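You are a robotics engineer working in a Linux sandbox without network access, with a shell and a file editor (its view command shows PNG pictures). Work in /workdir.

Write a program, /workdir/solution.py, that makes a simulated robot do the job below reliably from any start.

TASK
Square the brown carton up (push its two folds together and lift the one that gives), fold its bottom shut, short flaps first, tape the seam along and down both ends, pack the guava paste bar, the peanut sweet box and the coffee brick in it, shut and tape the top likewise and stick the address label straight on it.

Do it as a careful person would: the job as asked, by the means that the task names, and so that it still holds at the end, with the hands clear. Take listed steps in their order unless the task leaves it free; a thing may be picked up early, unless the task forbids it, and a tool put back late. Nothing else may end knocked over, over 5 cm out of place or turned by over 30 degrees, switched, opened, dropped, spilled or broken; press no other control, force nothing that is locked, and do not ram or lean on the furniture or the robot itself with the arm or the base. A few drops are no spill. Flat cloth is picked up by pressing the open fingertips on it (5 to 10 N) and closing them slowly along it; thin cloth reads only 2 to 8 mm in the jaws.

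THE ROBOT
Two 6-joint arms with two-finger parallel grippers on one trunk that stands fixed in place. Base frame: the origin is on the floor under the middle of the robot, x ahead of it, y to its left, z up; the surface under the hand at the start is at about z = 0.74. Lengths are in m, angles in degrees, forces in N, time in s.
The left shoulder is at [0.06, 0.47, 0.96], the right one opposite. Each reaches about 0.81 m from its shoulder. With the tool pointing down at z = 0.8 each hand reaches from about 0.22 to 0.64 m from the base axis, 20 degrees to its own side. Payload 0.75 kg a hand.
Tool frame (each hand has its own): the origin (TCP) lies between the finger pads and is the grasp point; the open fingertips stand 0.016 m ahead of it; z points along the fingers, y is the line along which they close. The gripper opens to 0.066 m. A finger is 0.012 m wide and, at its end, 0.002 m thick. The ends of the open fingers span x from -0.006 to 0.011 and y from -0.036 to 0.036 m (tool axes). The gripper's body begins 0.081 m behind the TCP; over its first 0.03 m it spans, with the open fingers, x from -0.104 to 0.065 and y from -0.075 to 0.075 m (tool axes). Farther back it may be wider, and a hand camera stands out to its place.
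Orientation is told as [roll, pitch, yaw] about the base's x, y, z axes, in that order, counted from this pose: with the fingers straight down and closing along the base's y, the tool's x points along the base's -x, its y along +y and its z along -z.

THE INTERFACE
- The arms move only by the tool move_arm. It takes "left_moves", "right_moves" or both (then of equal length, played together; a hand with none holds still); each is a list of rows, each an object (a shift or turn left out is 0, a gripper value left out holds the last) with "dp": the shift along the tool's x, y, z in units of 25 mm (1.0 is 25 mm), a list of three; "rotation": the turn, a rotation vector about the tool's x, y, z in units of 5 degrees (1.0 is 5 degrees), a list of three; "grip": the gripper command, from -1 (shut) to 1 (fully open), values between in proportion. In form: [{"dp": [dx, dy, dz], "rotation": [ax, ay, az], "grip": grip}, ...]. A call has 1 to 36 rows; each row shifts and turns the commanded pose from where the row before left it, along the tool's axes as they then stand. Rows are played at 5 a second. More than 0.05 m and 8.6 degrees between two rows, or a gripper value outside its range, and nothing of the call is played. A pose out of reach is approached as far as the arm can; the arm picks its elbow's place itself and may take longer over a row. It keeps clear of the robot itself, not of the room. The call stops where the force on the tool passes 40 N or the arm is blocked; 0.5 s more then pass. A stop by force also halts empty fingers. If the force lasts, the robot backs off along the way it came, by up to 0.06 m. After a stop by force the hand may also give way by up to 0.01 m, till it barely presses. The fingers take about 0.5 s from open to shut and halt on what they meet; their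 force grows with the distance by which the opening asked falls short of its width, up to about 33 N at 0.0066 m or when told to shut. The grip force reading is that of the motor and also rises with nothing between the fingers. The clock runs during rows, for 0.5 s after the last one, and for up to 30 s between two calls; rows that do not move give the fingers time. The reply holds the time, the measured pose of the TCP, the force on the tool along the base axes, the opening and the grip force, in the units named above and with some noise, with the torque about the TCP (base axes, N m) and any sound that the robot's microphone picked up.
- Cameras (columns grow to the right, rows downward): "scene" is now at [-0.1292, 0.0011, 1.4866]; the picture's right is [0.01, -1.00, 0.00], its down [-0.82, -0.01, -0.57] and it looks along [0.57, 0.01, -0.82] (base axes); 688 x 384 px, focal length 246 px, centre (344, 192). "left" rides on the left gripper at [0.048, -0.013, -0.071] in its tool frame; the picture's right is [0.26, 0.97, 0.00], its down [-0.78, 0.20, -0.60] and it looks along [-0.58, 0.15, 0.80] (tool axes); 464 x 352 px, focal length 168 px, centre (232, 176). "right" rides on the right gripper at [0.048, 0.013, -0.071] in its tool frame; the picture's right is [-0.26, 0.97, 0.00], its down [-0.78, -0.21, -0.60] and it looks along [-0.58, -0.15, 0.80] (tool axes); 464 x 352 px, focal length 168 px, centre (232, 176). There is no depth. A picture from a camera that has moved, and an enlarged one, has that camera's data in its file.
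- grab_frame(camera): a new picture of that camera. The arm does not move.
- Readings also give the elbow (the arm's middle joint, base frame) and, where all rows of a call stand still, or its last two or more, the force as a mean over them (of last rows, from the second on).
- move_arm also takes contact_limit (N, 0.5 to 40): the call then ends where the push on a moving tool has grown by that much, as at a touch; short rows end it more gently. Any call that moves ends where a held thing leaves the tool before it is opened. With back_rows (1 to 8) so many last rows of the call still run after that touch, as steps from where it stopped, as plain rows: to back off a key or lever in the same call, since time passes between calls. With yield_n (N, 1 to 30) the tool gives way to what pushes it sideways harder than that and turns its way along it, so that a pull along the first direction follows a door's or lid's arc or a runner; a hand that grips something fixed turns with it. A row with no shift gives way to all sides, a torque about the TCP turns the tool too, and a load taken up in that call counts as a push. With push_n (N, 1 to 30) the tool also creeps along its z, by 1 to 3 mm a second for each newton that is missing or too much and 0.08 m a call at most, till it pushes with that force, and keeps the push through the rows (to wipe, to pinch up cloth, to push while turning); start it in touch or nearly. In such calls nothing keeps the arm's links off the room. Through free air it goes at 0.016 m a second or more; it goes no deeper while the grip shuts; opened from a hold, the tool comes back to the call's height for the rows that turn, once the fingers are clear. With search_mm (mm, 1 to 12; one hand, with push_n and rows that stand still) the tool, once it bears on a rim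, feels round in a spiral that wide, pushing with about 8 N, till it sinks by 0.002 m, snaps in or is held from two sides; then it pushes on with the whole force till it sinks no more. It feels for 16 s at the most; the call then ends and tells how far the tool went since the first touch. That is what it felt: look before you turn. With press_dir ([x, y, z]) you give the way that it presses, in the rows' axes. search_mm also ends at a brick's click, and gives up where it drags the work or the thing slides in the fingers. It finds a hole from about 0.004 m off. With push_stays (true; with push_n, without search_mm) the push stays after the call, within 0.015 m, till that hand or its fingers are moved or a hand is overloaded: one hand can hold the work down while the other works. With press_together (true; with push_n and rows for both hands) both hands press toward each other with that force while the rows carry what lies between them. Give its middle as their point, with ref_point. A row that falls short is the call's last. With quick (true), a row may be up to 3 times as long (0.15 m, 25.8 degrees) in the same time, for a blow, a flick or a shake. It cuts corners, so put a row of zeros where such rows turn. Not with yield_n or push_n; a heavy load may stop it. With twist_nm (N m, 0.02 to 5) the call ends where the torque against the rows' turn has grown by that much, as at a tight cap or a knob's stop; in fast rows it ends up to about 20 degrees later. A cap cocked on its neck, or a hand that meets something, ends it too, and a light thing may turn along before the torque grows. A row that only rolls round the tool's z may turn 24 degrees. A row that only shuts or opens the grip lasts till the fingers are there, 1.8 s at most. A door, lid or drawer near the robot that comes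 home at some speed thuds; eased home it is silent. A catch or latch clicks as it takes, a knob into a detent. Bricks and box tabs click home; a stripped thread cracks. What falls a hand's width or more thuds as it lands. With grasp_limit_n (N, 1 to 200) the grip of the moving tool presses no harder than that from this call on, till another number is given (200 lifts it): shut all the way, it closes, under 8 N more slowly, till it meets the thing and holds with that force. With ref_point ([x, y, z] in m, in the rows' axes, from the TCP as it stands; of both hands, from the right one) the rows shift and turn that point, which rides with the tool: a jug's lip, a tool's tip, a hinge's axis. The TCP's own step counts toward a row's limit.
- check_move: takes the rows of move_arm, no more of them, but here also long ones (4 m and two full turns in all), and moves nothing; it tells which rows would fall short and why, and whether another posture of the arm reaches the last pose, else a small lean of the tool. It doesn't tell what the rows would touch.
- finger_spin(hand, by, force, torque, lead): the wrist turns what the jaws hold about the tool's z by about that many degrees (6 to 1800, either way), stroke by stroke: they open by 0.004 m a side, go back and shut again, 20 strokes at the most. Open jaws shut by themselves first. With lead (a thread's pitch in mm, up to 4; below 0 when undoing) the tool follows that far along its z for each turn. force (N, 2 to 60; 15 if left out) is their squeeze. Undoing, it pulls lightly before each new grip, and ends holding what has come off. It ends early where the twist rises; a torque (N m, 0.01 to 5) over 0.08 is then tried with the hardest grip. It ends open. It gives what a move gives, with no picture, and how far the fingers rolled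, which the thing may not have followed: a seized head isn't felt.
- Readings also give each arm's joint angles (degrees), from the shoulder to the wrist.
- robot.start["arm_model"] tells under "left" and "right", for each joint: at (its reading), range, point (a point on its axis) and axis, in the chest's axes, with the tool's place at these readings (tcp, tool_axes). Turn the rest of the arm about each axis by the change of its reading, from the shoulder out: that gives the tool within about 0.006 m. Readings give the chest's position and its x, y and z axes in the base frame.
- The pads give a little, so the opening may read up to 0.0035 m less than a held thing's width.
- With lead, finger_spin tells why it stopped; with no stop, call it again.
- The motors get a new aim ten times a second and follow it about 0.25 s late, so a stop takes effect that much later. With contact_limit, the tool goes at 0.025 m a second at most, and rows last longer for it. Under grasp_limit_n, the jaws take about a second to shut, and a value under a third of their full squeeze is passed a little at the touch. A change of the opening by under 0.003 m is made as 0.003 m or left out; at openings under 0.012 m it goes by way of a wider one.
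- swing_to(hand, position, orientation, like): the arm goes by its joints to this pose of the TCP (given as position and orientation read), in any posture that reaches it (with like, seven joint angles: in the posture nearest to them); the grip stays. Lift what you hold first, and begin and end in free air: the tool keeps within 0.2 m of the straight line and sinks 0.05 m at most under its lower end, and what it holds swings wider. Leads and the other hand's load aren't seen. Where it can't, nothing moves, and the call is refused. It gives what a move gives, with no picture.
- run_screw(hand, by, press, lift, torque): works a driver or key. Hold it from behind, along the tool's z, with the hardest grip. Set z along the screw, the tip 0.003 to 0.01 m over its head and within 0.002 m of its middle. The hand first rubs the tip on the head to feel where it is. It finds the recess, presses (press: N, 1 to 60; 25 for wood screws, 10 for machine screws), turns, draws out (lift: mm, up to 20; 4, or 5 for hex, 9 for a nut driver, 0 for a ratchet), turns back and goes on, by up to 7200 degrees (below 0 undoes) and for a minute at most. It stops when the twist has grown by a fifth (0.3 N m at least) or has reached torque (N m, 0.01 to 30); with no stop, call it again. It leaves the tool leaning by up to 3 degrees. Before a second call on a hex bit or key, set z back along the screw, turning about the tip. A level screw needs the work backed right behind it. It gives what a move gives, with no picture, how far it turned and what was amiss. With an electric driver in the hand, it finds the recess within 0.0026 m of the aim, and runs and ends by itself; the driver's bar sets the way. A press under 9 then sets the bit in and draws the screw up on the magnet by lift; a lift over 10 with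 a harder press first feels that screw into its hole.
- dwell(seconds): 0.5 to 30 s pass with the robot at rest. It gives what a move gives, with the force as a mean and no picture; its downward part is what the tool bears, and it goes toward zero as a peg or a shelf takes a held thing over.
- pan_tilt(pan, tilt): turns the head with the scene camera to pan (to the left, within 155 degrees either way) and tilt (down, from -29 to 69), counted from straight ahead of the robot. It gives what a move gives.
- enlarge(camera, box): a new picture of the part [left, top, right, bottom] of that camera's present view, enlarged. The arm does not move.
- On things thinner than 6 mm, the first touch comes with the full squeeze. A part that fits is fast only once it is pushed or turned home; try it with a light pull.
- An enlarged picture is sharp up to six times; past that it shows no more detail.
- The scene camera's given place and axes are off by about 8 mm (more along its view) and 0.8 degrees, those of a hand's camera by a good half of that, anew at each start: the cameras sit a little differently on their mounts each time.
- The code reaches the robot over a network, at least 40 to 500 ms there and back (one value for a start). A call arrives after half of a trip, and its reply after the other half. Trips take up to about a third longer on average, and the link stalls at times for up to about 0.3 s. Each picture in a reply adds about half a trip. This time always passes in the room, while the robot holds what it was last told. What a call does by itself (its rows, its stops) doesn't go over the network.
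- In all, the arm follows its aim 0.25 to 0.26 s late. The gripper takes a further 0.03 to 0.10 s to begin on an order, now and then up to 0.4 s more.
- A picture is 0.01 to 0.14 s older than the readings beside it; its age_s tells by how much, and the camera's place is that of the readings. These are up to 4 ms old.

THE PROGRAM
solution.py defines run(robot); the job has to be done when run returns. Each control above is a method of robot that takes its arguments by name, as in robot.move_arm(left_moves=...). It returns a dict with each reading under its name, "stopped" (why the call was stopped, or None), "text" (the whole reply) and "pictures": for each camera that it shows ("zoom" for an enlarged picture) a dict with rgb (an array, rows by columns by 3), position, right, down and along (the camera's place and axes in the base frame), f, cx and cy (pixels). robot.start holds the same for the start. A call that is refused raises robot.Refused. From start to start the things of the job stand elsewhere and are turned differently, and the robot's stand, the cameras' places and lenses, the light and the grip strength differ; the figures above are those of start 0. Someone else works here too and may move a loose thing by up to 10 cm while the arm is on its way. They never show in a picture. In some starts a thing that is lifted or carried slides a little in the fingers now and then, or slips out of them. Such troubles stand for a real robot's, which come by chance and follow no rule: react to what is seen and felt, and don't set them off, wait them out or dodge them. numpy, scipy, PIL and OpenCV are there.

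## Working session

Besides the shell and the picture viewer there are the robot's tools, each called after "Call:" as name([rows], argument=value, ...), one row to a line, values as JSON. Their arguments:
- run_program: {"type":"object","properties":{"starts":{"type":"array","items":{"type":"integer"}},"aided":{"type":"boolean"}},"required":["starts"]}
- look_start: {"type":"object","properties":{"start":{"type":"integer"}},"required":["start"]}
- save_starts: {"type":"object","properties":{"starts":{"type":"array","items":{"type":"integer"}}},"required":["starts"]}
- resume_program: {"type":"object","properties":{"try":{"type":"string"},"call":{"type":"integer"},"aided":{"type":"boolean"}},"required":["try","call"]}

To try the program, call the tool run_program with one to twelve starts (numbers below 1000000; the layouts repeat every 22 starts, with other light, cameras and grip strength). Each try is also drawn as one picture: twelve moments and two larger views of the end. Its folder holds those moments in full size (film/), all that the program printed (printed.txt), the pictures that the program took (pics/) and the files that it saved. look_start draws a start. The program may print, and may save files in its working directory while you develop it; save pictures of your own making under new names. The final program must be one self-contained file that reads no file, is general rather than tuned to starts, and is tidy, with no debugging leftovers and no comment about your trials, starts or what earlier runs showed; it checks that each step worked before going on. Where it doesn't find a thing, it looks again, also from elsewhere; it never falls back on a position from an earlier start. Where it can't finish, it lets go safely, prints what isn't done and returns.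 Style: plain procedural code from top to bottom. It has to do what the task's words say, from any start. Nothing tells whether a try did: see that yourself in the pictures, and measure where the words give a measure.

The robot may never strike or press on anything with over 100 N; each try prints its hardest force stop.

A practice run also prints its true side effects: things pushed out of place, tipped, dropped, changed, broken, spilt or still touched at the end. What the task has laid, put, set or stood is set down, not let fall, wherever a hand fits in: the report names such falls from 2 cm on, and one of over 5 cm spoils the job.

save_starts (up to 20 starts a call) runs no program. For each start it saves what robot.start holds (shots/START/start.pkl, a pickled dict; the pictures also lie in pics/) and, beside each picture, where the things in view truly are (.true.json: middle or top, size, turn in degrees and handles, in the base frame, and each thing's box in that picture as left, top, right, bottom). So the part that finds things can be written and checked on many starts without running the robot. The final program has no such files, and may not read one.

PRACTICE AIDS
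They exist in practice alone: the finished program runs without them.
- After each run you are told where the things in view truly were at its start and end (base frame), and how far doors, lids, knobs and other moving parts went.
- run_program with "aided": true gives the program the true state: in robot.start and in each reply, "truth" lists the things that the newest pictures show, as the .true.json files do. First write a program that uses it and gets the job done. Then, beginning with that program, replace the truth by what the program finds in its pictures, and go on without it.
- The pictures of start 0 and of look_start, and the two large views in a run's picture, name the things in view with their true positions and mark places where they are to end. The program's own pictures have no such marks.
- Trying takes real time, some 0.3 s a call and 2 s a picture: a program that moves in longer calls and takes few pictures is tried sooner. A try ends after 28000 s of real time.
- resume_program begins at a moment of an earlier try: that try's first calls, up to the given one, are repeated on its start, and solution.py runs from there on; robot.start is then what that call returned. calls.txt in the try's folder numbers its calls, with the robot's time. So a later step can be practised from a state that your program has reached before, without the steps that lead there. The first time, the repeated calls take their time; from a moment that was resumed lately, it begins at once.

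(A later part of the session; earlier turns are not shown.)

```bash
cd /workdir/dev; cat core.py
```

```text
import re
import numpy as np
import cv2
from scipy.optimize import least_squares, minimize
from scipy.spatial.transform import Rotation as Rot

X, Y, Z = np.eye(3)
DOWN = np.diag([-1.0, 1.0, -1.0])
HANDS = ('left', 'right')
SIDE = {'left': 1, 'right': -1}
SHOULDER = {'left': np.array([0.06, 0.47, 0.96]), 'right': np.array([0.06, -0.47, 0.96])}
TABLE = 0.74
TIP = 0.0155
STIFFNESS = np.array([78.0, 750.0, 700.0, 33.0, 110.0, 8.0])
SENSE = {'left': np.array([-1, 1, 1, -1, 1, -1]), 'right': np.ones(6)}
PARK = (-10, -15, 100, 0, 80, 0)
S = {}


class Trouble(Exception):
    """A step could not be done."""


# ---------------------------------------------------------------- geometry

def V(*a):
    return np.array(a, float)


def unit(v):
    return np.asarray(v, float) / np.linalg.norm(v)


def rot(axis, deg):
    return cv2.Rodrigues(unit(axis) * np.radians(deg))[0]


def turned(v):
    return cv2.Rodrigues(np.radians(v))[0]


def rotvec(R):
    return Rot.from_matrix(R).as_rotvec(degrees=True)


def wrap(a, period=360.0):
    return (a + period / 2) % period - period / 2


def heading(v):
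    return np.degrees(np.arctan2(v[1], v[0]))


def along(deg):
    return V(np.cos(np.radians(deg)), np.sin(np.radians(deg)), 0)


def frame(z, y):
    """Tool axes with the fingers along z, closing as nearly as may be along y."""
    z = unit(z)
    y = unit(y - z * (z @ y))
    return np.stack([np.cross(y, z), y, z], 1)


def aim(azimuth, tilt, roll=0.0):
    """Tool axes with the fingers tilted from straight down toward the azimuth."""
    return rot(Z, azimuth) @ rot(Y, -tilt) @ DOWN @ rot(Z, roll)


def tip(p, R):
    """The pose that puts the middle of the fingertips at p."""
    return p - TIP * R[:, 2], R


def poke(p, azimuth, tilt):
    return tip(p, aim(azimuth, tilt))


def between(a, b, t):
    return a[0] + (b[0] - a[0]) * t, a[1] @ turned(rotvec(a[1].T @ b[1]) * t)


def forward(h, q):
    """Pose of the TCP at the joint angles q."""
    R, p = rot(Z, q[0]) @ rot(Y, q[1]), SHOULDER[h]
    p = p + R @ V(0.06, 0, 0.3)
    R = R @ rot(Y, q[2])
    p = p + 0.3 * R[:, 2]
    R = R @ rot(Z, q[3]) @ rot(Y, q[4]) @ rot(Z, q[5])
    return p + 0.2 * R[:, 2], R


def joints(h, pose, near=np.zeros(6)):
    """Joint angles for a pose, with the wrist in the posture nearest to `near`."""
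    p, R = pose
    w = p - 0.2 * R[:, 2] - SHOULDER[h]
    d = np.clip(np.linalg.norm(w), 0.05, 0.6055)
    lift = np.degrees(np.arctan2(np.hypot(w[0], w[1]), w[2]))
    upper = lift - np.degrees(np.arccos((0.0036 + d * d) / (0.61188 * d)))
    lower = lift + np.degrees(np.arccos((d * d - 0.0036) / (0.6 * d)))
    M = (rot(Z, heading(w)) @ rot(Y, lower)).T @ R
    bend, a = np.degrees(np.arccos(np.clip(M[2, 2], -1, 1))), heading(M[:, 2])
    if abs(wrap(a - near[3])) > 90:
        a, bend = a + 180, -bend
    a = near[3] + wrap(a - near[3])
    roll = heading(((rot(Z, a) @ rot(Y, bend)).T @ M)[:, 0])
    return V(heading(w), upper - 11.31, lower - upper + 11.31, a, bend, near[5] + wrap(roll - near[5]))


def margin(h, pose, near=np.zeros(6)):
    """Degrees that the tightest joint has to spare at a pose."""
    q = joints(h, pose, near)
    return min(103 + SIDE[h] * q[0], 68 - q[1], q[2] - 24, 165 - q[2], 172 - abs(q[3]), 123 - q[4], q[4] + 100, 172 - abs(q[5]))


# ---------------------------------------------------------------- arms

def take(reply):
    if 'left_position' in reply:
        S['r'] = reply
    note(reply)
    return reply


def wait(seconds):
    take(S['robot'].dwell(seconds=seconds))


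def told(h):
    """The hand's pose as the motors tell it."""
    r = S['r']
    return V(*r[h + '_position']), Rot.from_euler('xyz', r[h + '_orientation'], degrees=True).as_matrix() @ DOWN


def read_joints(h):
    return joints(h, told(h), np.delete(S['r'][h + '_joint angles'], 2) * SENSE[h]) + S['offset'][h]


def now(h):
    return forward(h, read_joints(h))


def force(h):
    return V(*S['r'][h + '_force'])


def width(h):
    return S['r'][h + '_gripper_width']


def torques(h, q, push, point=TIP * Z):
    """Joint torques with which a point that rides with the tool pushes with the given force."""
    R, p, axes, points = np.eye(3), SHOULDER[h], [], []
    for axis, angle, link in zip((Z, Y, Y, Z, Y, Z), q, (0 * Z, V(0.06, 0, 0.3), 0.3 * Z, 0 * Z, 0.2 * Z, point)):
        axes.append(R @ axis)
        points.append(p)
        R = R @ rot(axis, angle)
        p = p + R @ link
    return np.cross(axes, p - np.array(points)) @ push


def give(h, d):
    """How far the fingertips yield along d for each newton."""
    return np.sum(torques(h, S['q'][h], d) ** 2 / STIFFNESS)


def lead(h, q):
    """What the command has to lie beyond the joint angles q, for sag, friction and the push asked."""
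    upper, hand = 0.306 * np.sin(np.radians(q[1] + 11.3)), 0.7 * torques(h, q, -Z)
    hand[1] = 0.15 * forward(h, q)[1][:, 2] @ along(q[0])
    drag = V(0.15, 0.52 + 1.6 * max(upper, 0), 0.52, 0.22, 0.27, 0.25)
    sag = V(0, -0.45 - 3.3 * upper - 1.9 * hand[1], -0.4, -1.6 * hand[3], -0.15 * np.cos(np.radians(q[3])) - 1.6 * hand[4], 0)
    effort = torques(h, q, S['push'][h], S['point'][h]) + torques(h, q, *S['load'][h])
    return drag * S['slip'][h] + sag + S['bias'][h] + np.degrees(effort / STIFFNESS) - S['offset'][h]


def bear(h, weight=0.0, middle=0 * Z, point=TIP * Z):
    """Note what the hand carries, and with which point of that it will push; both in the tool's axes."""
    S['load'][h], S['point'][h] = (weight * Z, middle), point


def adopt(h):
    """Take the place where the hand is for the place where it should be."""
    S['goal'][h], S['q'][h] = now(h), read_joints(h)


def settle(h, push):
    """Start afresh from the readings, knowing only with what force the hand pushes."""
    adopt(h)
    S['push'][h] = push
    S['cmd'][h] = forward(h, S['q'][h] + lead(h, S['q'][h]))[0], S['cmd'][h][1]


def begin(robot):
    S.update(robot=robot, goal={}, q={}, cmd={}, slip={}, bias={}, push={}, point={}, load={}, whole={}, drifted=set(HANDS))
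    S.update(offset={h: np.zeros(6) for h in HANDS}, mount={c: np.zeros(6) for c in HANDS + ('scene',)})
    take(robot.start)
    for h in HANDS:
        S['slip'][h], S['bias'][h], S['push'][h] = np.zeros(6), np.zeros(6), np.zeros(3)
        bear(h)
        adopt(h)
        S['cmd'][h] = forward(h, S['q'][h] + lead(h, S['q'][h]))


def commands(paths, push):
    """For each row, the pose to send to each hand, so that it passes its path with the push asked."""
    count = len(next(iter(paths.values())))
    steps = {h: (f - S['push'][h]) / count for h, f in push.items()}
    sent = [{h: S['cmd'][h] for h in paths}]
    for k in range(count):
        row, last = {}, sent[-1]
        for h, path in paths.items():
            q = joints(h, path[k], S['q'][h])
            check_reach(h, path[k], q)
            S['push'][h] = S['push'][h] + steps.get(h, 0)
            S['slip'][h] = np.clip(S['slip'][h] + (q - S['q'][h]) / 0.2, -1, 1)
            S['q'][h], S['goal'][h], row[h] = q, path[k], forward(h, q + lead(h, q))
        n = 1 + int(max(max(np.linalg.norm(row[h][0] - last[h][0]) / 0.048,
                            np.linalg.norm(rotvec(last[h][1].T @ row[h][1])) / 8.4) for h in paths))
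        sent += [{h: between(last[h], row[h], (i + 1) / n) for h in paths} for i in range(n)]
    return sent


def play(paths, grips, push=None, **options):
    """Play poses at five a second, easing over to the push asked."""
    everything = commands(paths, push or {})
    for first in range(0, len(everything) - 1, 36):
        sent, rows = everything[first:first + 37], {}
        for h in paths:
            rows[h + '_moves'] = [{'dp': (a[h][1].T @ (b[h][0] - a[h][0]) / 0.025).tolist(),
                                   'rotation': (rotvec(a[h][1].T @ b[h][1]) / 5).tolist(),
                                   **({'grip': float(grips[h])} if h in grips else {})} for a, b in zip(sent, sent[1:])]
        reply = take(S['robot'].move_arm(**rows, **options))
        S['cmd'].update(sent[-1])
        why = reply['stopped'] or next((key for key in reply if 'out of reach' in key), None)
        if why or 'push_n' in options:
            S['drifted'] |= set(paths)
        if why:
            said(why)
            row = re.search(r'row (\d+)', why)
            for h in paths:
                adopt(h)
                S['push'][h] = np.zeros(3)
                if not reply['stopped']:
                    S['cmd'][h] = forward(h, S['q'][h] + lead(h, S['q'][h]))
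                elif row and "row's line" in why:
                    k = min(int(row.group(1)), len(sent) - 1)
                    (a, _), (b, R) = sent[k - 1][h], sent[k][h]
                    S['cmd'][h] = a + (b - a) * ((told(h)[0] - a) @ (b - a)) / ((b - a) @ (b - a) + 1e-9), R
                else:
                    S['cmd'][h] = told(h)
            raise Trouble('a move was cut short (%s)' % why.split(';')[0])


def move(left=None, right=None, speed=0.18, turn=35, grips=None, hold=0, **options):
    """Move one or both hands in straight lines through a pose or a list of poses."""
    ways = {h: w if isinstance(w, list) else [w] for h, w in zip(HANDS, (left, right)) if w is not None}
    paths, last = {h: [] for h in ways}, dict(S['goal'])
    for k in range(max(len(w) for w in ways.values())):
        goal = {h: w[min(k, len(w) - 1)] for h, w in ways.items()}
        n = max(max(np.linalg.norm(goal[h][0] - last[h][0]) / speed,
                    np.linalg.norm(rotvec(last[h][1].T @ goal[h][1])) / turn) for h in ways)
        n = max(1, int(np.ceil(5 * n - 1e-6)))
        for h in ways:
            paths[h] += [between(last[h], goal[h], (i + 1) / n) for i in range(n)]
        last.update(goal)
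    play({h: paths[h] + [last[h]] * hold for h in ways}, grips or {}, **options)


def glide(goal, **options):
    """Move the arms evenly to these joint angles."""
    rows = 1 + int(max(np.abs((q - S['q'][h]) / (6, 6, 7, 9, 9, 12)).max() for h, q in goal.items()))
    play({h: [forward(h, S['q'][h] + (q - S['q'][h]) * (k + 1) / rows) for k in range(rows)] for h, q in goal.items()}, {}, **options)


def swing(h, pose, near=np.zeros(6), detour=True):
    """Go to a pose by the joints, into the wrist posture nearest to `near`."""
    q = joints(h, pose, near)
    S['slip'][h], S['bias'][h], S['push'][h] = np.clip((q - S['q'][h]) / 0.2, -1, 1), np.zeros(6), np.zeros(3)
    p, R = forward(h, q + lead(h, q))
    try:
        reply = take(S['robot'].swing_to(hand=h, position=p.tolist(), like=np.insert(q * SENSE[h], 2, 0).tolist(),
                                         orientation=Rot.from_matrix(R @ DOWN).as_euler('xyz', degrees=True).tolist()))
    except S['robot'].Refused as refusal:
        if not detour:
            raise Trouble('the %s arm finds no way' % h)
        said('swing refused %s %s %s' % (refusal, S['q'][h].round(), q.round()))
        half = (q + S['q'][h]) / 2 + V(0, -8, -5, 0, 0, 0)
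        swing(h, forward(h, half), half, False)
        return swing(h, pose, q, False)
    S['goal'][h], S['q'][h], S['cmd'][h] = pose, q, (p, R)
    S['drifted'].discard(h)
    if reply['stopped']:
        raise Trouble('the %s arm met something' % h)


def park(*hands):
    """Take the hands up and aside, out of the scene camera's way."""
    for h in hands:
        swing(h, forward(h, PARK * SENSE[h]))


def back(pose, d):
    return pose[0] - d * pose[1][:, 2], pose[1]


def withdraw():
    """Draw the hands back and up from wherever they are, and park them."""
    for h in HANDS:
        p, R = S['goal'][h]
        if np.abs(S['q'][h] - PARK * SENSE[h]).max() > 3:
            if p[2] < 1.02:
                go(h, [back((p, R), 0.05), (p - 0.08 * R[:, 2] + min(1.02 - p[2], 0.08) * Z, R)], push=0 * Z)
            park(h)


def attempt(step, *args):
    """Do a step, beginning it again if it goes wrong."""
    for _ in range(3):
        try:
            return step(*args)
        except Trouble as trouble:
            failed(step, trouble)
            withdraw()
    return step(*args)


def go(h, way, grip=None, push=None, **options):
    move(**{h: way}, grips=None if grip is None else {h: grip}, push=None if push is None else {h: push}, **options)


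def shift(h, d, **options):
    go(h, (S['goal'][h][0] + d, S['goal'][h][1]), **options)


def grip(h, value, **options):
    play({h: [S['goal'][h]]}, {h: value}, **options)


def press(h, newtons):
    """Lean on what is under the fingertips, and go on leaning."""
    go(h, S['goal'][h], push_n=newtons, press_dir=list(S['goal'][h][1].T @ -Z), push_stays=True, hold=8)
    settle(h, -newtons * Z)


def learn(*hands):
    """In free air: learn by how much the joints miss their aim, and allow for it from now on."""
    for h in hands:
        p, R = now(h)
        if h in S['drifted']:
            S['drifted'].discard(h)
            S['cmd'][h], p = (S['cmd'][h][0] - lag(h), S['cmd'][h][1]), S['goal'][h][0]
        miss = S['q'][h] - joints(h, (p, R), S['q'][h])
        if abs(S['q'][h][4]) < 15:
            miss[5], miss[3] = miss[5] + miss[3], 0
        S['bias'][h] = np.clip(S['bias'][h] + miss, -5, 5)


def arrive(*hands, within=0.003):
    """In free air: make good what the hands still miss of their aim."""
    for _ in range(3):
        if max(np.linalg.norm(lag(h)) for h in hands) < within:
            return
        learn(*hands)
        move(**{h: S['goal'][h] for h in hands}, hold=1)


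def require(condition, complaint):
    if not condition:
        raise Trouble(complaint)


def lag(h):
    """From where the hand is to where it should be."""
    return S['goal'][h][0] - now(h)[0]
```

```bash
cd /workdir/dev; cat tape.py
```

```text
# ---------------------------------------------------------------- taping

ROLLER, HANDLE = V(0.1415, -0.0505, 0), V(-0.047, -0.017, -0.006)


def gun_hold(slant):
    """The tool's axes in the gun's, with the fingers at that slant to the handle."""
    return rot(Y, -slant) @ DOWN @ rot(Z, 180)


def gun_pose(roller, yaw, lean):
    """The hand's pose that stands the gun on its roller there, with the handle leaning ahead along the seam."""
    x = rot(along(yaw), -lean) @ -Z
    R = np.stack([x, np.cross(-along(yaw), x), -along(yaw)], 1) @ S['gun'][1].T
    return roller - R @ S['gun'][0], R


def held_gun(*x):
    """The gun's origin and axes in the tool's, when it sits that far from its usual place."""
    G = turned(V(*x[3:])) @ gun_hold(47).T
    return V(*x[:3]) - G @ HANDLE, G


def note_gun(x):
    origin, G = held_gun(*x)
    S['gun'] = origin + G @ ROLLER, G
    bear('right', 4.5, origin + G @ V(0.02, 0, 0), S['gun'][0])


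def holds_gun():
    return 0.012 < width('right') < 0.03


def see_gun():
    """See how the gun sits in the hand."""
    def shape(*x):
        origin, G = held_gun(*x)
        return placed(GUN, p + R @ origin, R @ G)
    p, R = now('right')
    pictures = [picture('right'), close_up(shape(*np.zeros(6))[0][1].mean(0), 0.5)]
    x = fit(pictures, shape, np.zeros(6), V(0.005, 0.002, 0.005, 2, 4, 2), trust=100); tell('gun', x * ([1000] * 3 + [1] * 3), shares(pictures, shape(*x)))
    require(holds_gun() and shares(pictures, shape(*x))[1] > 0.75, 'the tape gun is not in the hand')
    note_gun(x)


def gun_grasp(x, z, slant):
    return V(*x[:2], GUN_LEVEL + z) + rot(Z, x[2]) @ HANDLE, rot(Z, x[2]) @ gun_hold(slant)


def take_gun():
    def over(z):
        return gun_grasp(x, z, 20)
    x = find_gun()
    swing('right', over(0.14), V(0, 0, 0, 0, 0, -130))
    go('right', over(0.045), grip=0.5, hold=1)
    learn('right')
    S['gun place'] = x = stays(flat_on(GUN, GUN_LEVEL), x, 0.6, 'right')
    go('right', over(0), speed=0.06)
    grip('right', -1, grasp_limit_n=200); sh('shut','right')
    if not holds_gun():
        grip('right', 0.6)
        raise Trouble('the tape gun is not between the fingers')
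    note_gun(np.zeros(6))
    go('right', over(0.17), speed=0.08)


def lay_gun():
    """Lay the gun back, nose first; it pivots in the fingers till it lies flat."""
    def over(z):
        return gun_grasp(S['gun place'], z, 28)
    go('right', [over(0.22), over(0.13)], speed=0.15, push=0 * Z)
    learn('right')
    go('right', over(0.015), speed=0.06)
    go('right', over(0.015), push_n=7, press_dir=list(over(0)[1].T @ -Z), hold=10); sh('laid','right')
    bear('right')
    grip('right', 0.6)
    go('right', back(S['goal']['right'], 0.03), speed=0.05)
    shift('right', 0.12 * Z)


def hold_seam(m, yaw, rim):
    """Press both long flaps shut with the left hand's fingers astride the seam."""
    def fingers(z):
        return poke(m + 0.07 * along(yaw + 90) + (rim + z) * Z, yaw - 90, 48)
    swing('left', fingers(0.14), V(0, 0, 0, -90, 0, 90))
    go('left', fingers(0.075), grip=1)
    arrive('left')
    go('left', fingers(0.018), speed=0.05, push=-12 * Z)
    go('left', fingers(0.008), speed=0.02, grip=0.3, push=-16 * Z)
    press('left', 20); sh('held','left',a=True)


def run_tape(rim):
    """Roll a strip up the far wall, along the seam and down the near wall, and cut it there."""
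    def at(e, z, lean):
        return gun_pose(m + e * t + (rim + 0.002 + z) * Z, yaw, lean)
    def roll(way, push, speed=0.025, **options):
        go('right', [at(*w) for w in way], speed=speed, push=push, **options); rolled(way[-1], m, yaw, rim)
    def roll_on(e, **options):
        roll([(e, 0.012, 0)], 2 * t - 10 * Z, 0.035, push_n=8, press_dir=list(at(e, 0, 0)[1].T @ -Z), **options)
    def anchor(z):
        return poke(m + 0.058 * along(yaw) - 0.02 * t + (rim + z) * Z, -100, 50)
    m, yaw = find_carton(rim, 84, 52, 52)
    t, end = along(yaw + 90), 0.1355
    go('right', at(-0.18, 0.02, 10), speed=0.12, turn=25)
    learn('right')
    see_gun()
    m, yaw = find_carton(rim, 84, 52, 52)
    hold_seam(m, yaw, rim)
    m, yaw = find_carton(rim, 90, 90, 90)
    t = along(yaw + 90); views('far',m,yaw,rim)
    go('right', at(-0.155, -0.06, 3), speed=0.05)
    arrive('right')
    roll([(-end + 0.01, -0.053, 3)], 5 * t + 2 * Z, hold=2)
    roll([(-end + 0.012, -0.008, 3)], 6 * t + 2 * Z)
    roll([(-end + 0.002, 0.01, 3), (-end + 0.008, 0.022, 3), (-0.115, 0.02, 0)], 0 * t); views('top',m,yaw,rim)
    roll_on(-0.115, hold=7)
    for e in (-0.08, -0.045, -0.01):
        roll_on(e)
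    p, R = S['goal']['left']
    go('left', [(p + 0.05 * Z, R), (p + V(0, 0.16, 0.08), R)], push=0 * Z)
    swing('left', back(anchor(0.05), 0.08))
    for e in (0.03, 0.07):
        roll_on(e)
    go('left', anchor(0.03), grip=0.4)
    learn('left')
    go('left', anchor(0.004), speed=0.04, push=-10 * Z)
    press('left', 20)
    roll_on(0.104)
    roll([(0.108, 0.026, 0)], 1 * t, 0.03)
    roll([(0.135, 0.024, 40), (0.148, 0.012, 52), (0.148, -0.012, 52)], 1 * t, 0.04)
    roll([(end - 0.006, -0.012, 52)], -4 * t, hold=2)
    for z in (-0.03, -0.046):
        roll([(end - 0.008, z, 52)], -5 * t - 1 * Z)
    for lean in (44, 38, 32):
        roll([(end - 0.008, -0.046, lean)], -5 * t, turn=12)
    roll([(end + 0.012, -0.045, 45), (end + 0.015, 0.0, 52), (0.13, 0.035, 55)], 0 * t, 0.05)
    roll([(0.0, 0.035, 55), (-0.12, 0.035, 30)], 0 * t, 0.1)
    go('left', back(S['goal']['left'], 0.12), push=0 * Z)
    park('left')


def tape_shows(P, points, across):
    """At how many of these points the picture shows the tape's stronger colour, against the bare card on both sides."""
    strength = cv2.cvtColor(cv2.GaussianBlur(P['rgb'].astype('f') / 255, (0, 0), 1), cv2.COLOR_RGB2HSV)[..., 1]
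    def sample(d):
        return cv2.remap(strength, project(P, points + d * across)[None].astype('f'), None, cv2.INTER_LINEAR)[0]
    return np.mean(np.minimum(sample(-0.003), sample(0.003)) - np.minimum(sample(-0.06), sample(0.06)) > 0.13)


def taped(rim):
    """Whether tape shows all along the seam and down both end walls."""
    m, yaw = find_carton(rim, 90, 90, 90)
    n, t, top = along(yaw), along(yaw + 90), m + (rim + 0.002) * Z
    wall = top - np.outer(np.linspace(0.01, 0.028, 4), Z)
    P = close_up(top, 0.5); keep('taped',P)
    swing('right', poke(top - 0.2 * t - 0.08 * n + 0.07 * Z, yaw - 10, 20))
    Q = picture('right'); keep('farwall',Q)
    park('right')
    shown = [tape_shows(P, top + np.outer(np.linspace(-0.11, 0.11, 12), t), n), tape_shows(P, wall + 0.1235 * t, n), tape_shows(Q, wall - 0.1235 * t, n)]; tell('tape', shown)
    return min(shown) > 0.7


def tape(rim):
    if not holds_gun():
        carry(TAPING, rim, 84, 52, 52)
        withdraw()
        take_gun()
    run_tape(rim)
    lay_gun()
    park('right')
    require(taped(rim), 'the tape is not all along the seam and down both ends')
```

```bash
cd /workdir/dev; cat cam.py see.py things.py
```

```text
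# ---------------------------------------------------------------- cameras

def posed(P, offset, mount):
    """The picture with its camera's true place and axes, given the joints' offsets and the cameras' seats on their mounts."""
    camera, q, eye, C = P['told']
    eye, C = eye + C @ mount[camera][:3], C @ turned(mount[camera][3:])
    if camera in HANDS:
        (p, R), (true_p, true_R) = forward(camera, q), forward(camera, q + offset[camera])
        eye, C = true_p + true_R @ R.T @ (eye - p), true_R @ R.T @ C
    return {**P, 'eye': eye, 'C': C}


def view(P, camera):
    q = read_joints(camera) - S['offset'][camera] if camera in HANDS else None
    return posed({'rgb': np.ascontiguousarray(P['rgb']), 'f': P['f'], 'middle': V(P['cx'], P['cy']) - 0.5,
                  'told': (camera, q, V(*P['position']), np.stack([P['right'], P['down'], P['along']], 1))}, S['offset'], S['mount'])


def project(P, points):
    d = (points - P['eye']) @ P['C']
    return P['middle'] + P['f'] * d[..., :2] / np.maximum(d[..., 2:], 0.01)


def rays(P, pixels):
    return np.insert((pixels - P['middle']) / P['f'], 2, 1, axis=-1) @ P['C'].T


def land(P, pixels, point, normal=Z):
    """Where the rays through some pixels meet a plane."""
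    d = rays(P, pixels)
    return P['eye'] + d * ((point - P['eye']) @ normal / (d @ normal))[..., None]


def picture(camera):
    P = view(take(S['robot'].grab_frame(camera=camera))['pictures'][camera], camera)
    S['whole'][camera] = P, now(camera) if camera in HANDS else None
    return P


def close_up(point, span, camera='scene'):
    """An enlarged picture of what lies round a point, about `span` metres wide."""
    P, pose = S['whole'][camera]
    if camera in HANDS:
        p, R = now(camera)
        point = pose[0] + pose[1] @ R.T @ (point - p)
    size = V(*P['rgb'].shape[1::-1])
    half = size / 2 * min(1, P['f'] * span / np.linalg.norm(point - P['eye']) / size[0])
    c = np.clip(project(P, point), half, size - half)
    return view(take(S['robot'].enlarge(camera=camera, box=[*map(float, c - half), *map(float, c + half)]))['pictures']['zoom'], camera)


# ---------------------------------------------------------------- finding things

def colours(P):
    """For each colour of interest, a map that is 1 where it shows, -1 where it does not, and 0 where it may be hidden."""
    hue, sat, val = cv2.split(cv2.cvtColor(cv2.GaussianBlur(P['rgb'].astype('f') / 255, (0, 0), 0.8), cv2.COLOR_RGB2HSV))
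    warm = (hue > 17) & (hue < 50)
    shows = {'brown': warm & (sat > 0.3) & (sat <= 0.7), 'orange': warm & (sat > 0.7), 'white': (sat < 0.12) & (val > 0.55),
             'red': ((hue < 10) | (hue > 335)) & (sat > 0.45), 'green': (hue > 60) & (hue < 175) & (sat > 0.3)}
    hidden = (val < 0.09) | (val < 0.45) & (sat * val < 0.05)
    result = {name: np.where(cv2.morphologyEx(mask.astype(np.uint8), cv2.MORPH_CLOSE, np.ones((7, 7))), 1.0, -1.0) for name, mask in shows.items()}
    result['brown'][shows['orange'] | shows['red'] | shows['green'] | shows['white']] = 0
    return {name: (values * ~hidden).astype('f') for name, values in result.items()}


def block(low, high):
    return V(*[(x, y, z) for x in (low[0], high[0]) for y in (low[1], high[1]) for z in (low[2], high[2])])


def drum(x, y, radius, *heights):
    return V(*[V(x, y, z) + radius * along(a) for z in heights for a in range(0, 360, 12)])


def placed(parts, p, R):
    return [(colour, p + points @ R.T) for colour, points in parts]


def paint(P, parts):
    """Where each colour of a thing should show. Its parts are convex, and later ones cover earlier ones."""
    canvas, names = np.zeros(P['rgb'].shape[:2], np.uint8), sorted({colour for colour, _ in parts})
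    for colour, points in parts:
        outline = cv2.convexHull(np.clip(16 * project(P, points), -1e5, 1e5).astype(np.int32))
        cv2.fillConvexPoly(canvas, outline, 1 + names.index(colour), shift=4)
    return {colour: cv2.inRange(canvas, 1 + k, 1 + k) for k, colour in enumerate(names)}


def maps(P):
    if 'maps' not in P:
        P['maps'] = colours(P)
    return P['maps']


def support(P, parts):
    """Pixels that bear a thing out, less those that speak against it."""
    return sum(cv2.mean(maps(P)[colour], mask)[0] * cv2.countNonZero(mask) for colour, mask in paint(P, parts).items())


def shares(pictures, parts):
    """How much of a thing is in sight, how much of that has the thing's colour, and how much of what lies round it."""
    inside, around = [], []
    for P in pictures:
        for colour, mask in paint(P, parts).items():
            inside.append(maps(P)[colour][mask > 0])
            around.append(maps(P)[colour][cv2.dilate(mask, np.ones((25, 25))) > cv2.dilate(mask, np.ones((9, 9)))])
    inside, around = np.concatenate(inside), np.concatenate(around)
    return np.count_nonzero(inside) / (len(inside) + 1), *(np.sum(v > 0) / (np.count_nonzero(v) + 1) for v in (inside, around))


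def fit(pictures, shape, guess, steps, trust=0.0):
    """The figures with which a shape covers its colours best; `trust` holds them to the guess."""
    def misfit(x):
        return trust * x @ x - sum(support(P, shape(*(guess + x * steps))) for P in pictures)
    x = np.zeros(len(steps))
    for size in (1, -0.4, 0.15):
        simplex = x + size * np.eye(len(x) + 1, len(x), -1)
        x = minimize(misfit, x, method='Nelder-Mead', options={'initial_simplex': simplex, 'xatol': 0.01, 'fatol': 5}).x
    return guess + x * steps


def search(P, shape, turns, side):
    """The best of these turns and the best place for a thing, trying each patch of its colour on that side of the table."""
    colour = shape(0, 0, *turns[0])[-1][0]
    _, _, stats, patches = cv2.connectedComponentsWithStats((maps(P)[colour] > 0).astype(np.uint8))
    guesses = []
    for turn in turns:
        middle = shape(0, 0, *turn)[-1][1].mean(0)
        guesses += [V(*(p - middle)[:2], *turn) for p in land(P, patches[1:][stats[1:, 4] > 40], middle)
                    if 0.2 < p[0] < 0.85 and abs(p[1]) < 0.65 and side * p[1] >= 0]
    return guesses and [max(guesses, key=lambda g: support(P, shape(*g)))]


# ---------------------------------------------------------------- the things' shapes

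GOODS = {'guava paste bar': ('red', V(0.11, 0.055, 0.038), 3.0), 'peanut sweet box': ('orange', V(0.125, 0.056, 0.038), 1.6),
         'coffee brick': ('green', V(0.13, 0.057, 0.042), 2.0)}
GUN = [('orange', drum(0.0355, 0.011, 0.052, 0.025)), ('red', drum(0.0355, 0.011, 0.036, 0.026)),
       ('red', block((-0.153, -0.0268, -0.014), (-0.025, -0.0078, 0.014)))]
LABEL = [('white', block((-0.057, -0.038, 0), (0.057, 0.038, 0)))]
INVERTED, UPRIGHT, GUN_LEVEL, FEEDER = 0.187, 0.1025, 0.769, 0.815


def flat_on(parts, z):
    """A shape for fit(): the parts, lying level at the height z."""
    return lambda x, y, yaw: placed(parts, V(x, y, z), rot(Z, yaw))


def ware(name):
    colour, size, _ = GOODS[name]
    return flat_on([(colour, block(-size / 2, size / 2))], TABLE + size[2] / 2)


def tube(x, y, yaw, angle=2):
    """The carton lying on its front wall, whose middle is at x, y, with the side walls raised by the angle."""
    up = 0.17 * rot(X, -angle) @ -Y
    ring = [V(0, e, z) + k * up for e in (-0.1225, 0.1225) for k in (0, 1) for z in (0.001, 0.007)]
    return placed([('brown', V(*[p + u * X for p in ring for u in (-0.135, 0.135)]))], V(x, y, TABLE), rot(Z, yaw))


def carton(rim, short, near, far):
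    """The standing carton, with its short flaps and its near and far long flap bent in by these angles."""
    parts = []
    for s, long in ((-1, near), (1, far)):
        parts.append(block((-0.082, -0.002, 0), (0.082, 0.002, 0.085)) @ rot(X, s * short).T + V(0, s * 0.1215, rim - 0.003))
        parts.append(block((-0.002, -0.118, 0), (0.002, 0.118, 0.085)) @ rot(Y, -s * long).T + V(s * 0.0865, 0, rim))
    parts.append(block((-0.0885, -0.1235, 0), (0.0885, 0.1235, rim)))
    return flat_on([('brown', points) for points in parts], TABLE)


def confirm(shape, guess, span, camera='scene'):
    """The figures of a thing that should be near the guess, from an enlarged picture; None if it isn't there."""
    P = close_up(shape(*guess)[-1][1].mean(0), span, camera)
    x = fit([P], shape, guess, V(0.008, 0.008, 4, 8)[:len(guess)])
    visible, coloured, spilt = shares([P], shape(*x)); seen(P, shape, guess, x, camera, visible, coloured, spilt)
    return x if visible > 0.4 and coloured > (0.92 if shape(*x)[0][0] == 'brown' else 0.77) else None


def find(what, shape, turns, side, span):
    """Look for a thing on the table: with the head, and failing that with the hands from several places."""
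    spots = [(x, s * y) for x, y in ((0.36, 0.35), (0.46, 0.45), (0.34, 0.2), (0.3, 0.55)) for s in ([side] if side else (1, -1))]
    for spot in [None, None] + spots:
        camera = 'scene'
        if spot:
            camera = HANDS[spot[1] < 0]
            swing(camera, (V(*spot, 1.08), DOWN))
            wait(0.5)
        for guess in search(picture(camera), shape, [np.atleast_1d(turn) for turn in turns], side):
            x = confirm(shape, guess, span, camera)
            x = x if x is None else confirm(shape, x, span, camera)
            if x is not None:
                return x
        withdraw()
    raise Trouble('the %s is nowhere to be seen' % what)


def find_ware(name):
    return find(name, ware(name), range(0, 180, 15), 1, 0.4)


def find_gun():
    return find('tape gun', flat_on(GUN, GUN_LEVEL), range(-180, 180, 10), -1, 0.7)


def find_carton(*state):
    """The middle and turn of the standing carton. Its state is the height of its rim and the angles of its flaps."""
    shape = carton(*state)
    x = confirm(shape, S['carton'], 0.8)
    S['carton'] = x = find('carton', shape, S['carton'][2] + np.arange(-45, 46, 15), 0, 0.8) if x is None else x
    return V(*x[:2], TABLE), x[2]


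def stays(shape, x, span, camera='scene'):
    """Make sure, with the hands close to a thing, that it has not been moved. Returns where it is seen."""
    again = confirm(shape, x, span, camera)
    if again is None or np.linalg.norm((again - x)[:2]) > 0.015 or abs(again[2] - x[2]) > 6:
        raise Trouble('something was moved while the hand was on its way')
    return again
```

```bash
cd /workdir/dev; cat cal.py flap.py turn.py job.py
```

```text
# ---------------------------------------------------------------- calibration on the leaflet

LEAFLET, FACING = V(0.76, 0, 0.87), V(0.87, 0, -0.5)
VIEWS = [(-5, -5, 135, 100, 50, -20), (-5, 5, 130, 90, 70, -130), (45, 20, 55, -25, 85, -135), (55, -10, 125, -70, 50, -100),
         (55, -10, 125, -80, 35, -30), (52, 20, 110, -90, 50, 115), (35, 15, 50, 20, 75, 135)]


def grey(P):
    return cv2.cvtColor(P['rgb'], cv2.COLOR_RGB2GRAY)


def warp(image, H, size):
    return cv2.warpPerspective(image, H, size, flags=cv2.INTER_CUBIC | cv2.WARP_INVERSE_MAP)


def detail(image):
    image = np.log(image.astype('f') + 20)
    return np.clip(128 + 220 * (cv2.GaussianBlur(image, (0, 0), 1.3) - cv2.GaussianBlur(image, (0, 0), 6)), 0, 255).astype(np.uint8)


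def same_print(A, B):
    """Pixels of two pictures that show the same points of the leaflet, or None."""
    a, b, size = grey(A), grey(B), A['rgb'].shape[1::-1]
    square = V((0, 0), (1, 0), (0, 1), (1, 1)) * 200 + 100
    H = cv2.findHomography(square + 150, project(B, land(A, square, LEAFLET, FACING)))[0]
    sift = cv2.SIFT_create()
    ka, da = sift.detectAndCompute(cv2.GaussianBlur(a, (0, 0), 1), None)
    kb, db = sift.detectAndCompute(warp(b, H, (size[0] + 300, size[1] + 300)), None)
    if min(len(ka), len(kb)) < 20:
        return None
    good = [m for m, other in cv2.BFMatcher().knnMatch(da, db, k=2) if m.distance < 0.8 * other.distance]
    pa, pb = V(*[ka[m.queryIdx].pt for m in good]), V(*[kb[m.trainIdx].pt for m in good])
    corners = cv2.goodFeaturesToTrack(detail(a), 250, 0.05, 10, blockSize=9)
    clear = cv2.erode((cv2.medianBlur(b, 11) > 35).astype(np.uint8), np.ones((5, 5)), borderValue=0)
    for tolerance in (3, 1, 1):
        G, fits = cv2.findHomography(pa, pb, cv2.RANSAC, tolerance) if len(pa) > 20 else (None, None)
        if G is None or fits.sum() < 20:
            return None
        found = pa[fits[:, 0] > 0], cv2.perspectiveTransform(pb[fits[:, 0] > 0][None], H)[0]
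        H = H @ G
        free = cv2.erode(warp(clear, H, size), np.ones((25, 25)))[tuple(corners[:, 0, ::-1].astype(int).T)] > 0
        moved, tracked, error = cv2.calcOpticalFlowPyrLK(detail(a), detail(warp(b, H, size)), corners, None, maxLevel=1)
        keep = free & (tracked[:, 0] > 0) & (error[:, 0] < 22)
        pa, pb = corners[keep, 0], moved[keep, 0]
    return found


def adjust(sightings):
    """Find the joint offsets and camera seats with which all pairs of pictures agree. Returns the miss in pixels."""
    spread = np.r_[[0.008, 0.008, 0.015, 0.8, 0.8, 0.8], [0.2, 30, 30], [2, 0.5, 0.5, 4, 3, 3, 0.004, 0.004, 0.006, 0.5, 0.5, 0.5] * 2]
    def unpack(x):
        scene, sheet, *arms = np.split(x * spread, (6, 9, 15, 21, 27))
        return sheet, dict(zip(HANDS, arms[::2])), dict(zip(HANDS, arms[1::2]), scene=scene)
    def misses(x):
        sheet, *errors = unpack(x)
        plane = LEAFLET + sheet[0] * X, turned(V(0, *sheet[1:])) @ FACING
        return np.concatenate([(project(posed(B, *errors), land(posed(A, *errors), a, *plane)) - b).ravel() * 4 / np.sqrt(len(a))
                               for A, B, a, b in sightings])
    x = np.zeros(len(spread))
    for loss in ('linear', 'soft_l1'):
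        x = least_squares(lambda x: np.r_[misses(x), x], x, loss=loss, max_nfev=30).x
    _, S['offset'], S['mount'] = unpack(x)
    return np.median(np.abs(misses(x)))


def calibrate():
    """Learn where the hands and cameras truly are, by looking at the leaflet from many postures."""
    take(S['robot'].pan_tilt(pan=0, tilt=45))
    park(*HANDS)
    for camera in S['mount']:
        picture(camera)
    reference, sightings = close_up(LEAFLET, 0.76), []
    for q in VIEWS:
        glide({h: q * SENSE[h] for h in HANDS})
        wait(0.5)
        for P in [close_up(LEAFLET, 0.7, h) for h in HANDS]:
            pair = same_print(reference, P)
            if pair:
                sightings.append((reference, P, *pair))
    glide({h: PARK * SENSE[h] for h in HANDS})
    require(len(sightings) >= 6 and adjust(sightings) < 0.5, 'the cameras do not agree about the leaflet'); calibrated(sightings)
    park(*HANDS)


# ---------------------------------------------------------------- flaps

SQUARE_ON, TAPING = V(0.42, 0.0, 0), V(0.41, -0.04, 63)


def fold_short(rim):
    """Fold both short flaps in at once, so far that they stay down."""
    def hands(angle, lift=0.0):
        a = np.radians(angle)
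        e, z = 0.122 - 0.048 * np.sin(a) + 0.005 * np.cos(a), rim - 0.003 + 0.048 * np.cos(a) + 0.005 * np.sin(a) + lift
        return {h: poke(m + SIDE[h] * e * t + z * Z, yaw - SIDE[h] * 90, np.interp(angle, (0, 90, 135), (55, 38, 29))) for h in HANDS}
    def way(*angles):
        return {h: [hands(a)[h] for a in angles] for h in HANDS}
    m, yaw = carry(SQUARE_ON, rim, 0, 0, 0)
    t = along(yaw + 90)
    for h, pose in hands(-40, 0.03).items():
        swing(h, back(pose, 0.08))
    move(**hands(-40, 0.03), grips=both(-1), grasp_limit_n=200)
    stays(carton(rim, 0, 0, 0), S['carton'], 0.8)
    move(**hands(-18), speed=0.05)
    learn(*HANDS)
    move(**way(0, 15, 30, 45), speed=0.06, push={h: -3 * SIDE[h] * t - 2 * Z for h in HANDS})
    move(**way(60, 75, 90, 105), speed=0.06, push=both(-5 * Z))
    move(**way(120, 138), speed=0.05, push={h: 4 * SIDE[h] * t - 5 * Z for h in HANDS}, hold=30); sh('short',*HANDS,a=True)
    folded = all(abs(lag(h)[2]) < 0.018 for h in HANDS)
    move(**way(120, 100, 80), speed=0.08, push=both(0 * Z))
    move(**{h: back(S['goal'][h], 0.13) for h in HANDS}); sh('shorts',a=True)
    require(folded, 'the short flaps do not go down')


def start_long(rim, side):
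    """Pinch the near (-1) or far (1) long flap at both ends, and bend it over the short flaps, which the inner fingers hold down."""
    def hands(lean, inset=0.083, up=0.0):
        turn = rot(along(yaw + 90), -side * lean)
        return {h: tip(m + side * 0.0867 * along(yaw) + SIDE[h] * inset * along(yaw + 90) + rim * Z + up * turn @ Z,
                       turn @ aim(yaw - SIDE[h] * 90, 45)) for h in HANDS}
    state = rim, 80, 0, 13 - 13 * side
    m, yaw = carry(SQUARE_ON, *state)
    for h, pose in hands(0, 0.21, 0.12).items():
        swing(h, pose, V(0, 0, 0, 60 * side * SIDE[h], 0, 0))
    move(**hands(0, 0.15, 0.06), grips=both(0.3))
    stays(carton(*state), S['carton'], 0.8)
    move(**hands(0, 0.092, 0.025), speed=0.06)
    learn(*HANDS)
    move(**hands(0, 0.085, 0.016), grips=both(-0.65), speed=0.03, hold=2)
    move(**hands(0, 0.083, -0.001), speed=0.03, push=both(-4 * Z))
    move(**hands(0, 0.083, -0.001), grips=both(-1), hold=3); sh('pinch',*HANDS,a=True)
    pinched = all(0.0012 < width(h) < 0.01 for h in HANDS)
    if pinched:
        move(**hands(40), turn=20)
        move(**hands(60), turn=20, push=both(0 * Z)); sh('leant',*HANDS,a=True)
        wait(5)
        move(**hands(27, 0.083, 0.003), turn=25)
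    move(**hands(27 * pinched, 0.086, 0.008), grips=both(-0.2), speed=0.02, hold=3, push=both(0 * Z))
    move(**hands(27 * pinched, 0.11, 0.03), speed=0.05)
    move(**hands(27 * pinched, 0.19, 0.075), speed=0.1); sh('started',a=True)
    withdraw()
    require(pinched, 'the long flap is not between the fingers')


def fold_long(rim):
    """Fold both long flaps in at once, pushing as hard as it takes."""
    def normal(h, angle):
        return rot(along(yaw + 90), -SIDE[h] * angle) @ (-SIDE[h] * along(yaw))
    def hands(angle, out=0.0):
        poses = {}
        for h, azimuth in (('left', -100), ('right', 88)):
            r = np.interp(angle, (45, 90), (0.073, 0.062)) * (rot(along(yaw + 90), -SIDE[h] * angle) @ Z)
            poses[h] = poke(m + SIDE[h] * 0.087 * along(yaw) + rim * Z + r - (0.005 + out) * normal(h, angle), azimuth, 55)
        return poses
    m, yaw = carry(TAPING, rim, 84, 26, 26)
    for h, pose in hands(20, 0.06).items():
        swing(h, back(pose, 0.08))
    move(**hands(20, 0.05), grips=both(-1))
    stays(carton(rim, 84, 26, 26), S['carton'], 0.8)
    move(**hands(20, 0.012), speed=0.05)
    learn(*HANDS)
    f = 4
    for angle in (30, 38, 48, 60, 75, 90):
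        for _ in range(4):
            move(**hands(angle), speed=0.03, hold=1, push={h: f * normal(h, angle) for h in HANDS}); (f>9 or angle==90) and sh('fold%d f%.0f'%(angle,f),*HANDS,a=True)
            short = sum(lag(h) @ normal(h, angle) for h in HANDS)
            f = np.clip(f + np.clip(short / sum(give(h, normal(h, angle)) for h in HANDS), -3, 4), 3, 20)
            if short < 0.012:
                break
        else:
            raise Trouble('the long flaps are stuck')
    wait(6)
    move(**{h: [hands(a)[h] for a in (75, 60, 45, 30)] for h in HANDS}, speed=0.06, push=both(0 * Z))
    withdraw(); sh('longs',a=True)


# ---------------------------------------------------------------- standing the carton up, moving it and turning it over

def stand(x):
    """Take the lying carton between level hands and stand it on its top flaps."""
    def hands(t, gap, reach=0.1235):
        pitch, yaw = 90 * t, x[2] * (1 - t)
        a, v = np.radians(pitch), along(yaw + 90)
        middle = c + t * (MIDDLE - c) + (0.136 * np.sin(a) + 0.0885 * np.cos(a) + gap) * Z
        point, up = middle + rot(v, pitch) @ (0.04 * Z) + 0.0022 * (x[3] - 90) * v, -rot(v, pitch - 45) @ Z
        return {h: tip(point + SIDE[h] * reach * v, frame(-SIDE[h] * v, np.cross(-SIDE[h] * v, up))) for h in HANDS}
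    def clamped(*way, **options):
        move(**{h: [hands(*w)[h] for w in way] for h in HANDS}, push_n=10, press_together=True,
             push={h: -10 * SIDE[h] * along(x[2] * (1 - way[-1][0]) + 90) for h in HANDS}, **options); sh('clamp',*HANDS,a=True)
        require(0.26 < np.linalg.norm(now('left')[0] - now('right')[0]) < 0.295, 'the carton is not between the hands')
    c = V(*x[:2], TABLE)
    for h in HANDS:
        swing(h, hands(0, 0.17, 0.22)[h], V(0, 0, 0, SIDE[h] * 80, 0, 0))
    move(**hands(0, 0.03, 0.165), grips=both(0.8))
    stays(tube, x, 0.8)
    move(**hands(0, 0, 0.145), speed=0.05, hold=1)
    learn(*HANDS)
    move(**hands(0, 0, 0.128), speed=0.04, hold=1)
    clamped((0, 0), speed=0.005, hold=8)
    clamped((0, 0.025), speed=0.04)
    clamped(*[(k / 6, 0.025) for k in range(1, 7)], speed=0.06, turn=25); snap('stand')
    clamped((1, -0.002), speed=0.03, hold=2)
    for h in HANDS:
        settle(h, -10 * SIDE[h] * Y)
    move(**{h: back(now(h), 0.015) for h in HANDS}, push=both(0 * Z), speed=0.02)
    move(**hands(1, 0.1, 0.26))
    S['carton'] = V(*MIDDLE[:2], 0)
    find_carton(INVERTED, 0, 0, 0)


def carry(goal, *state):
    """Slide and turn the standing carton to the goal, with open jaws round two opposite corners."""
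    def hands(t, out=0.004):
        x, y, yaw = start + t * (goal - start)
        poses = {}
        for h, azimuth, tilt in (('left', 243 + 0.8 * yaw, 56), ('right', 63 + 0.7 * yaw, 46)):
            n, e, across = SIDE[h] * along(yaw), SIDE[h] * along(yaw + 90), along(azimuth + 90)
            corner = V(x, y, TABLE + 0.082) + (0.0885 + out) * n + (0.1235 + out) * e
            poses[h] = poke(corner - 0.033 * (abs(across @ n) * n + abs(across @ e) * e), azimuth, tilt)
        return poses
    for tries in range(3):
        find_carton(*state)
        start = S['carton']
        if np.linalg.norm((goal - start)[:2]) < 0.018 and abs(goal[2] - start[2]) < 6:
            return V(*start[:2], TABLE), start[2]
        for h, pose in hands(0, 0.01).items():
            swing(h, back(pose, 0.13))
        move(**{h: back(pose, 0.06) for h, pose in hands(0, 0.01).items()}, grips=both(1))
        stays(carton(*state), start, 0.8)
        move(**hands(0, 0.01), speed=0.05)
        learn(*HANDS)
        move(**{h: [hands(t)[h] for t in np.linspace(0, 1, 7)] for h in HANDS}, speed=0.06, hold=1)
        arrive(*HANDS); sh('carried',*HANDS,a=True)
        move(**{h: back(pose, 0.13) for h, pose in hands(1, 0.01).items()})
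        S['carton'] = goal
    raise Trouble('the carton does not go where it should')


def flip():
    """Turn the taped carton over about its diagonal, with open jaws wedged on two opposite corners."""
    def hands(middle, height, diagonal, turn, slant, out=0.0):
        poses = {}
        for h, roll in (('left', turn - 18), ('right', 180 - turn)):
            R = aim(diagonal + 90 * (1 + SIDE[h]), 90, roll) @ rot(Y, slant * np.sign(np.cos(np.radians(roll))))
            poses[h] = tip(middle + height * Z + SIDE[h] * (0.1226 + out) * along(diagonal), R)
        return poses
    def carried(*way, **options):
        move(**{h: [hands(*w)[h] for w in way] for h in HANDS}, push={h: -8.5 * SIDE[h] * along(way[-1][2]) for h in HANDS}, **options); sh('flip',*HANDS,a=True)
        require(abs((lag('left') - lag('right')) @ along(way[-1][2])) < 0.04, 'the carton is not between the hands')
    m, yaw = carry(TAPING, INVERTED, 90, 90, 90)
    ready = hands(m, 0.105, yaw + 60, 0, 38, 0.012)
    for h, near in (('left', np.zeros(6)), ('right', V(0, 0, 0, 55, 0, 60))):
        swing(h, back(ready[h], 0.13), near)
    move(**{h: back(pose, 0.05) for h, pose in ready.items()}, grips=both(1), speed=0.1)
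    stays(carton(INVERTED, 90, 90, 90), S['carton'], 0.8)
    move(**ready, speed=0.04)
    learn(*HANDS)
    move(**hands(m, 0.105, yaw + 60, 0, 38, 0.003), speed=0.03)
    carried((m, 0.105, yaw + 60, 0, 38), hold=8); snap('caged')
    carried((m, 0.14, yaw + 60, 0, 34), speed=0.04)
    carried((MIDDLE, 0.2, 112, 0, 0), speed=0.06, turn=25)
    carried(*[(MIDDLE, 0.2, 112, a, 0) for a in range(30, 181, 30)], turn=30); snap('flipped')
    carried((MIDDLE, 0.12, 120, 180, 34), speed=0.06, turn=25)
    carried((MIDDLE, 0.08, 120, 180, 38), speed=0.03, hold=2)
    move(**hands(MIDDLE, 0.08, 120, 180, 38, 0.012), push=both(0 * Z), speed=0.01)
    withdraw()
    S['carton'] = V(*MIDDLE[:2], 0)
    find_carton(UPRIGHT, 0, 0, 0)


# ---------------------------------------------------------------- the job

def erect():
    stand(square())


def shutting(end, rim):
    return [('folding the %s short flaps' % end, fold_short, rim), *[('starting a %s long flap' % end, start_long, rim, side) for side in (1, -1)],
            ('folding the %s long flaps' % end, fold_long, rim), ('taping the %s' % end, tape, rim)]


STEPS = [('calibrating', calibrate), ('squaring the carton up', erect), *shutting('bottom', INVERTED), ('turning the carton over', flip),
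         *[('packing the ' + name, pack, name, side) for name, side in zip(GOODS, (-1, 1, 0))],
         *shutting('top', UPRIGHT), ('laying the label on', lay_label), ('pressing the label down', press_label)]
```

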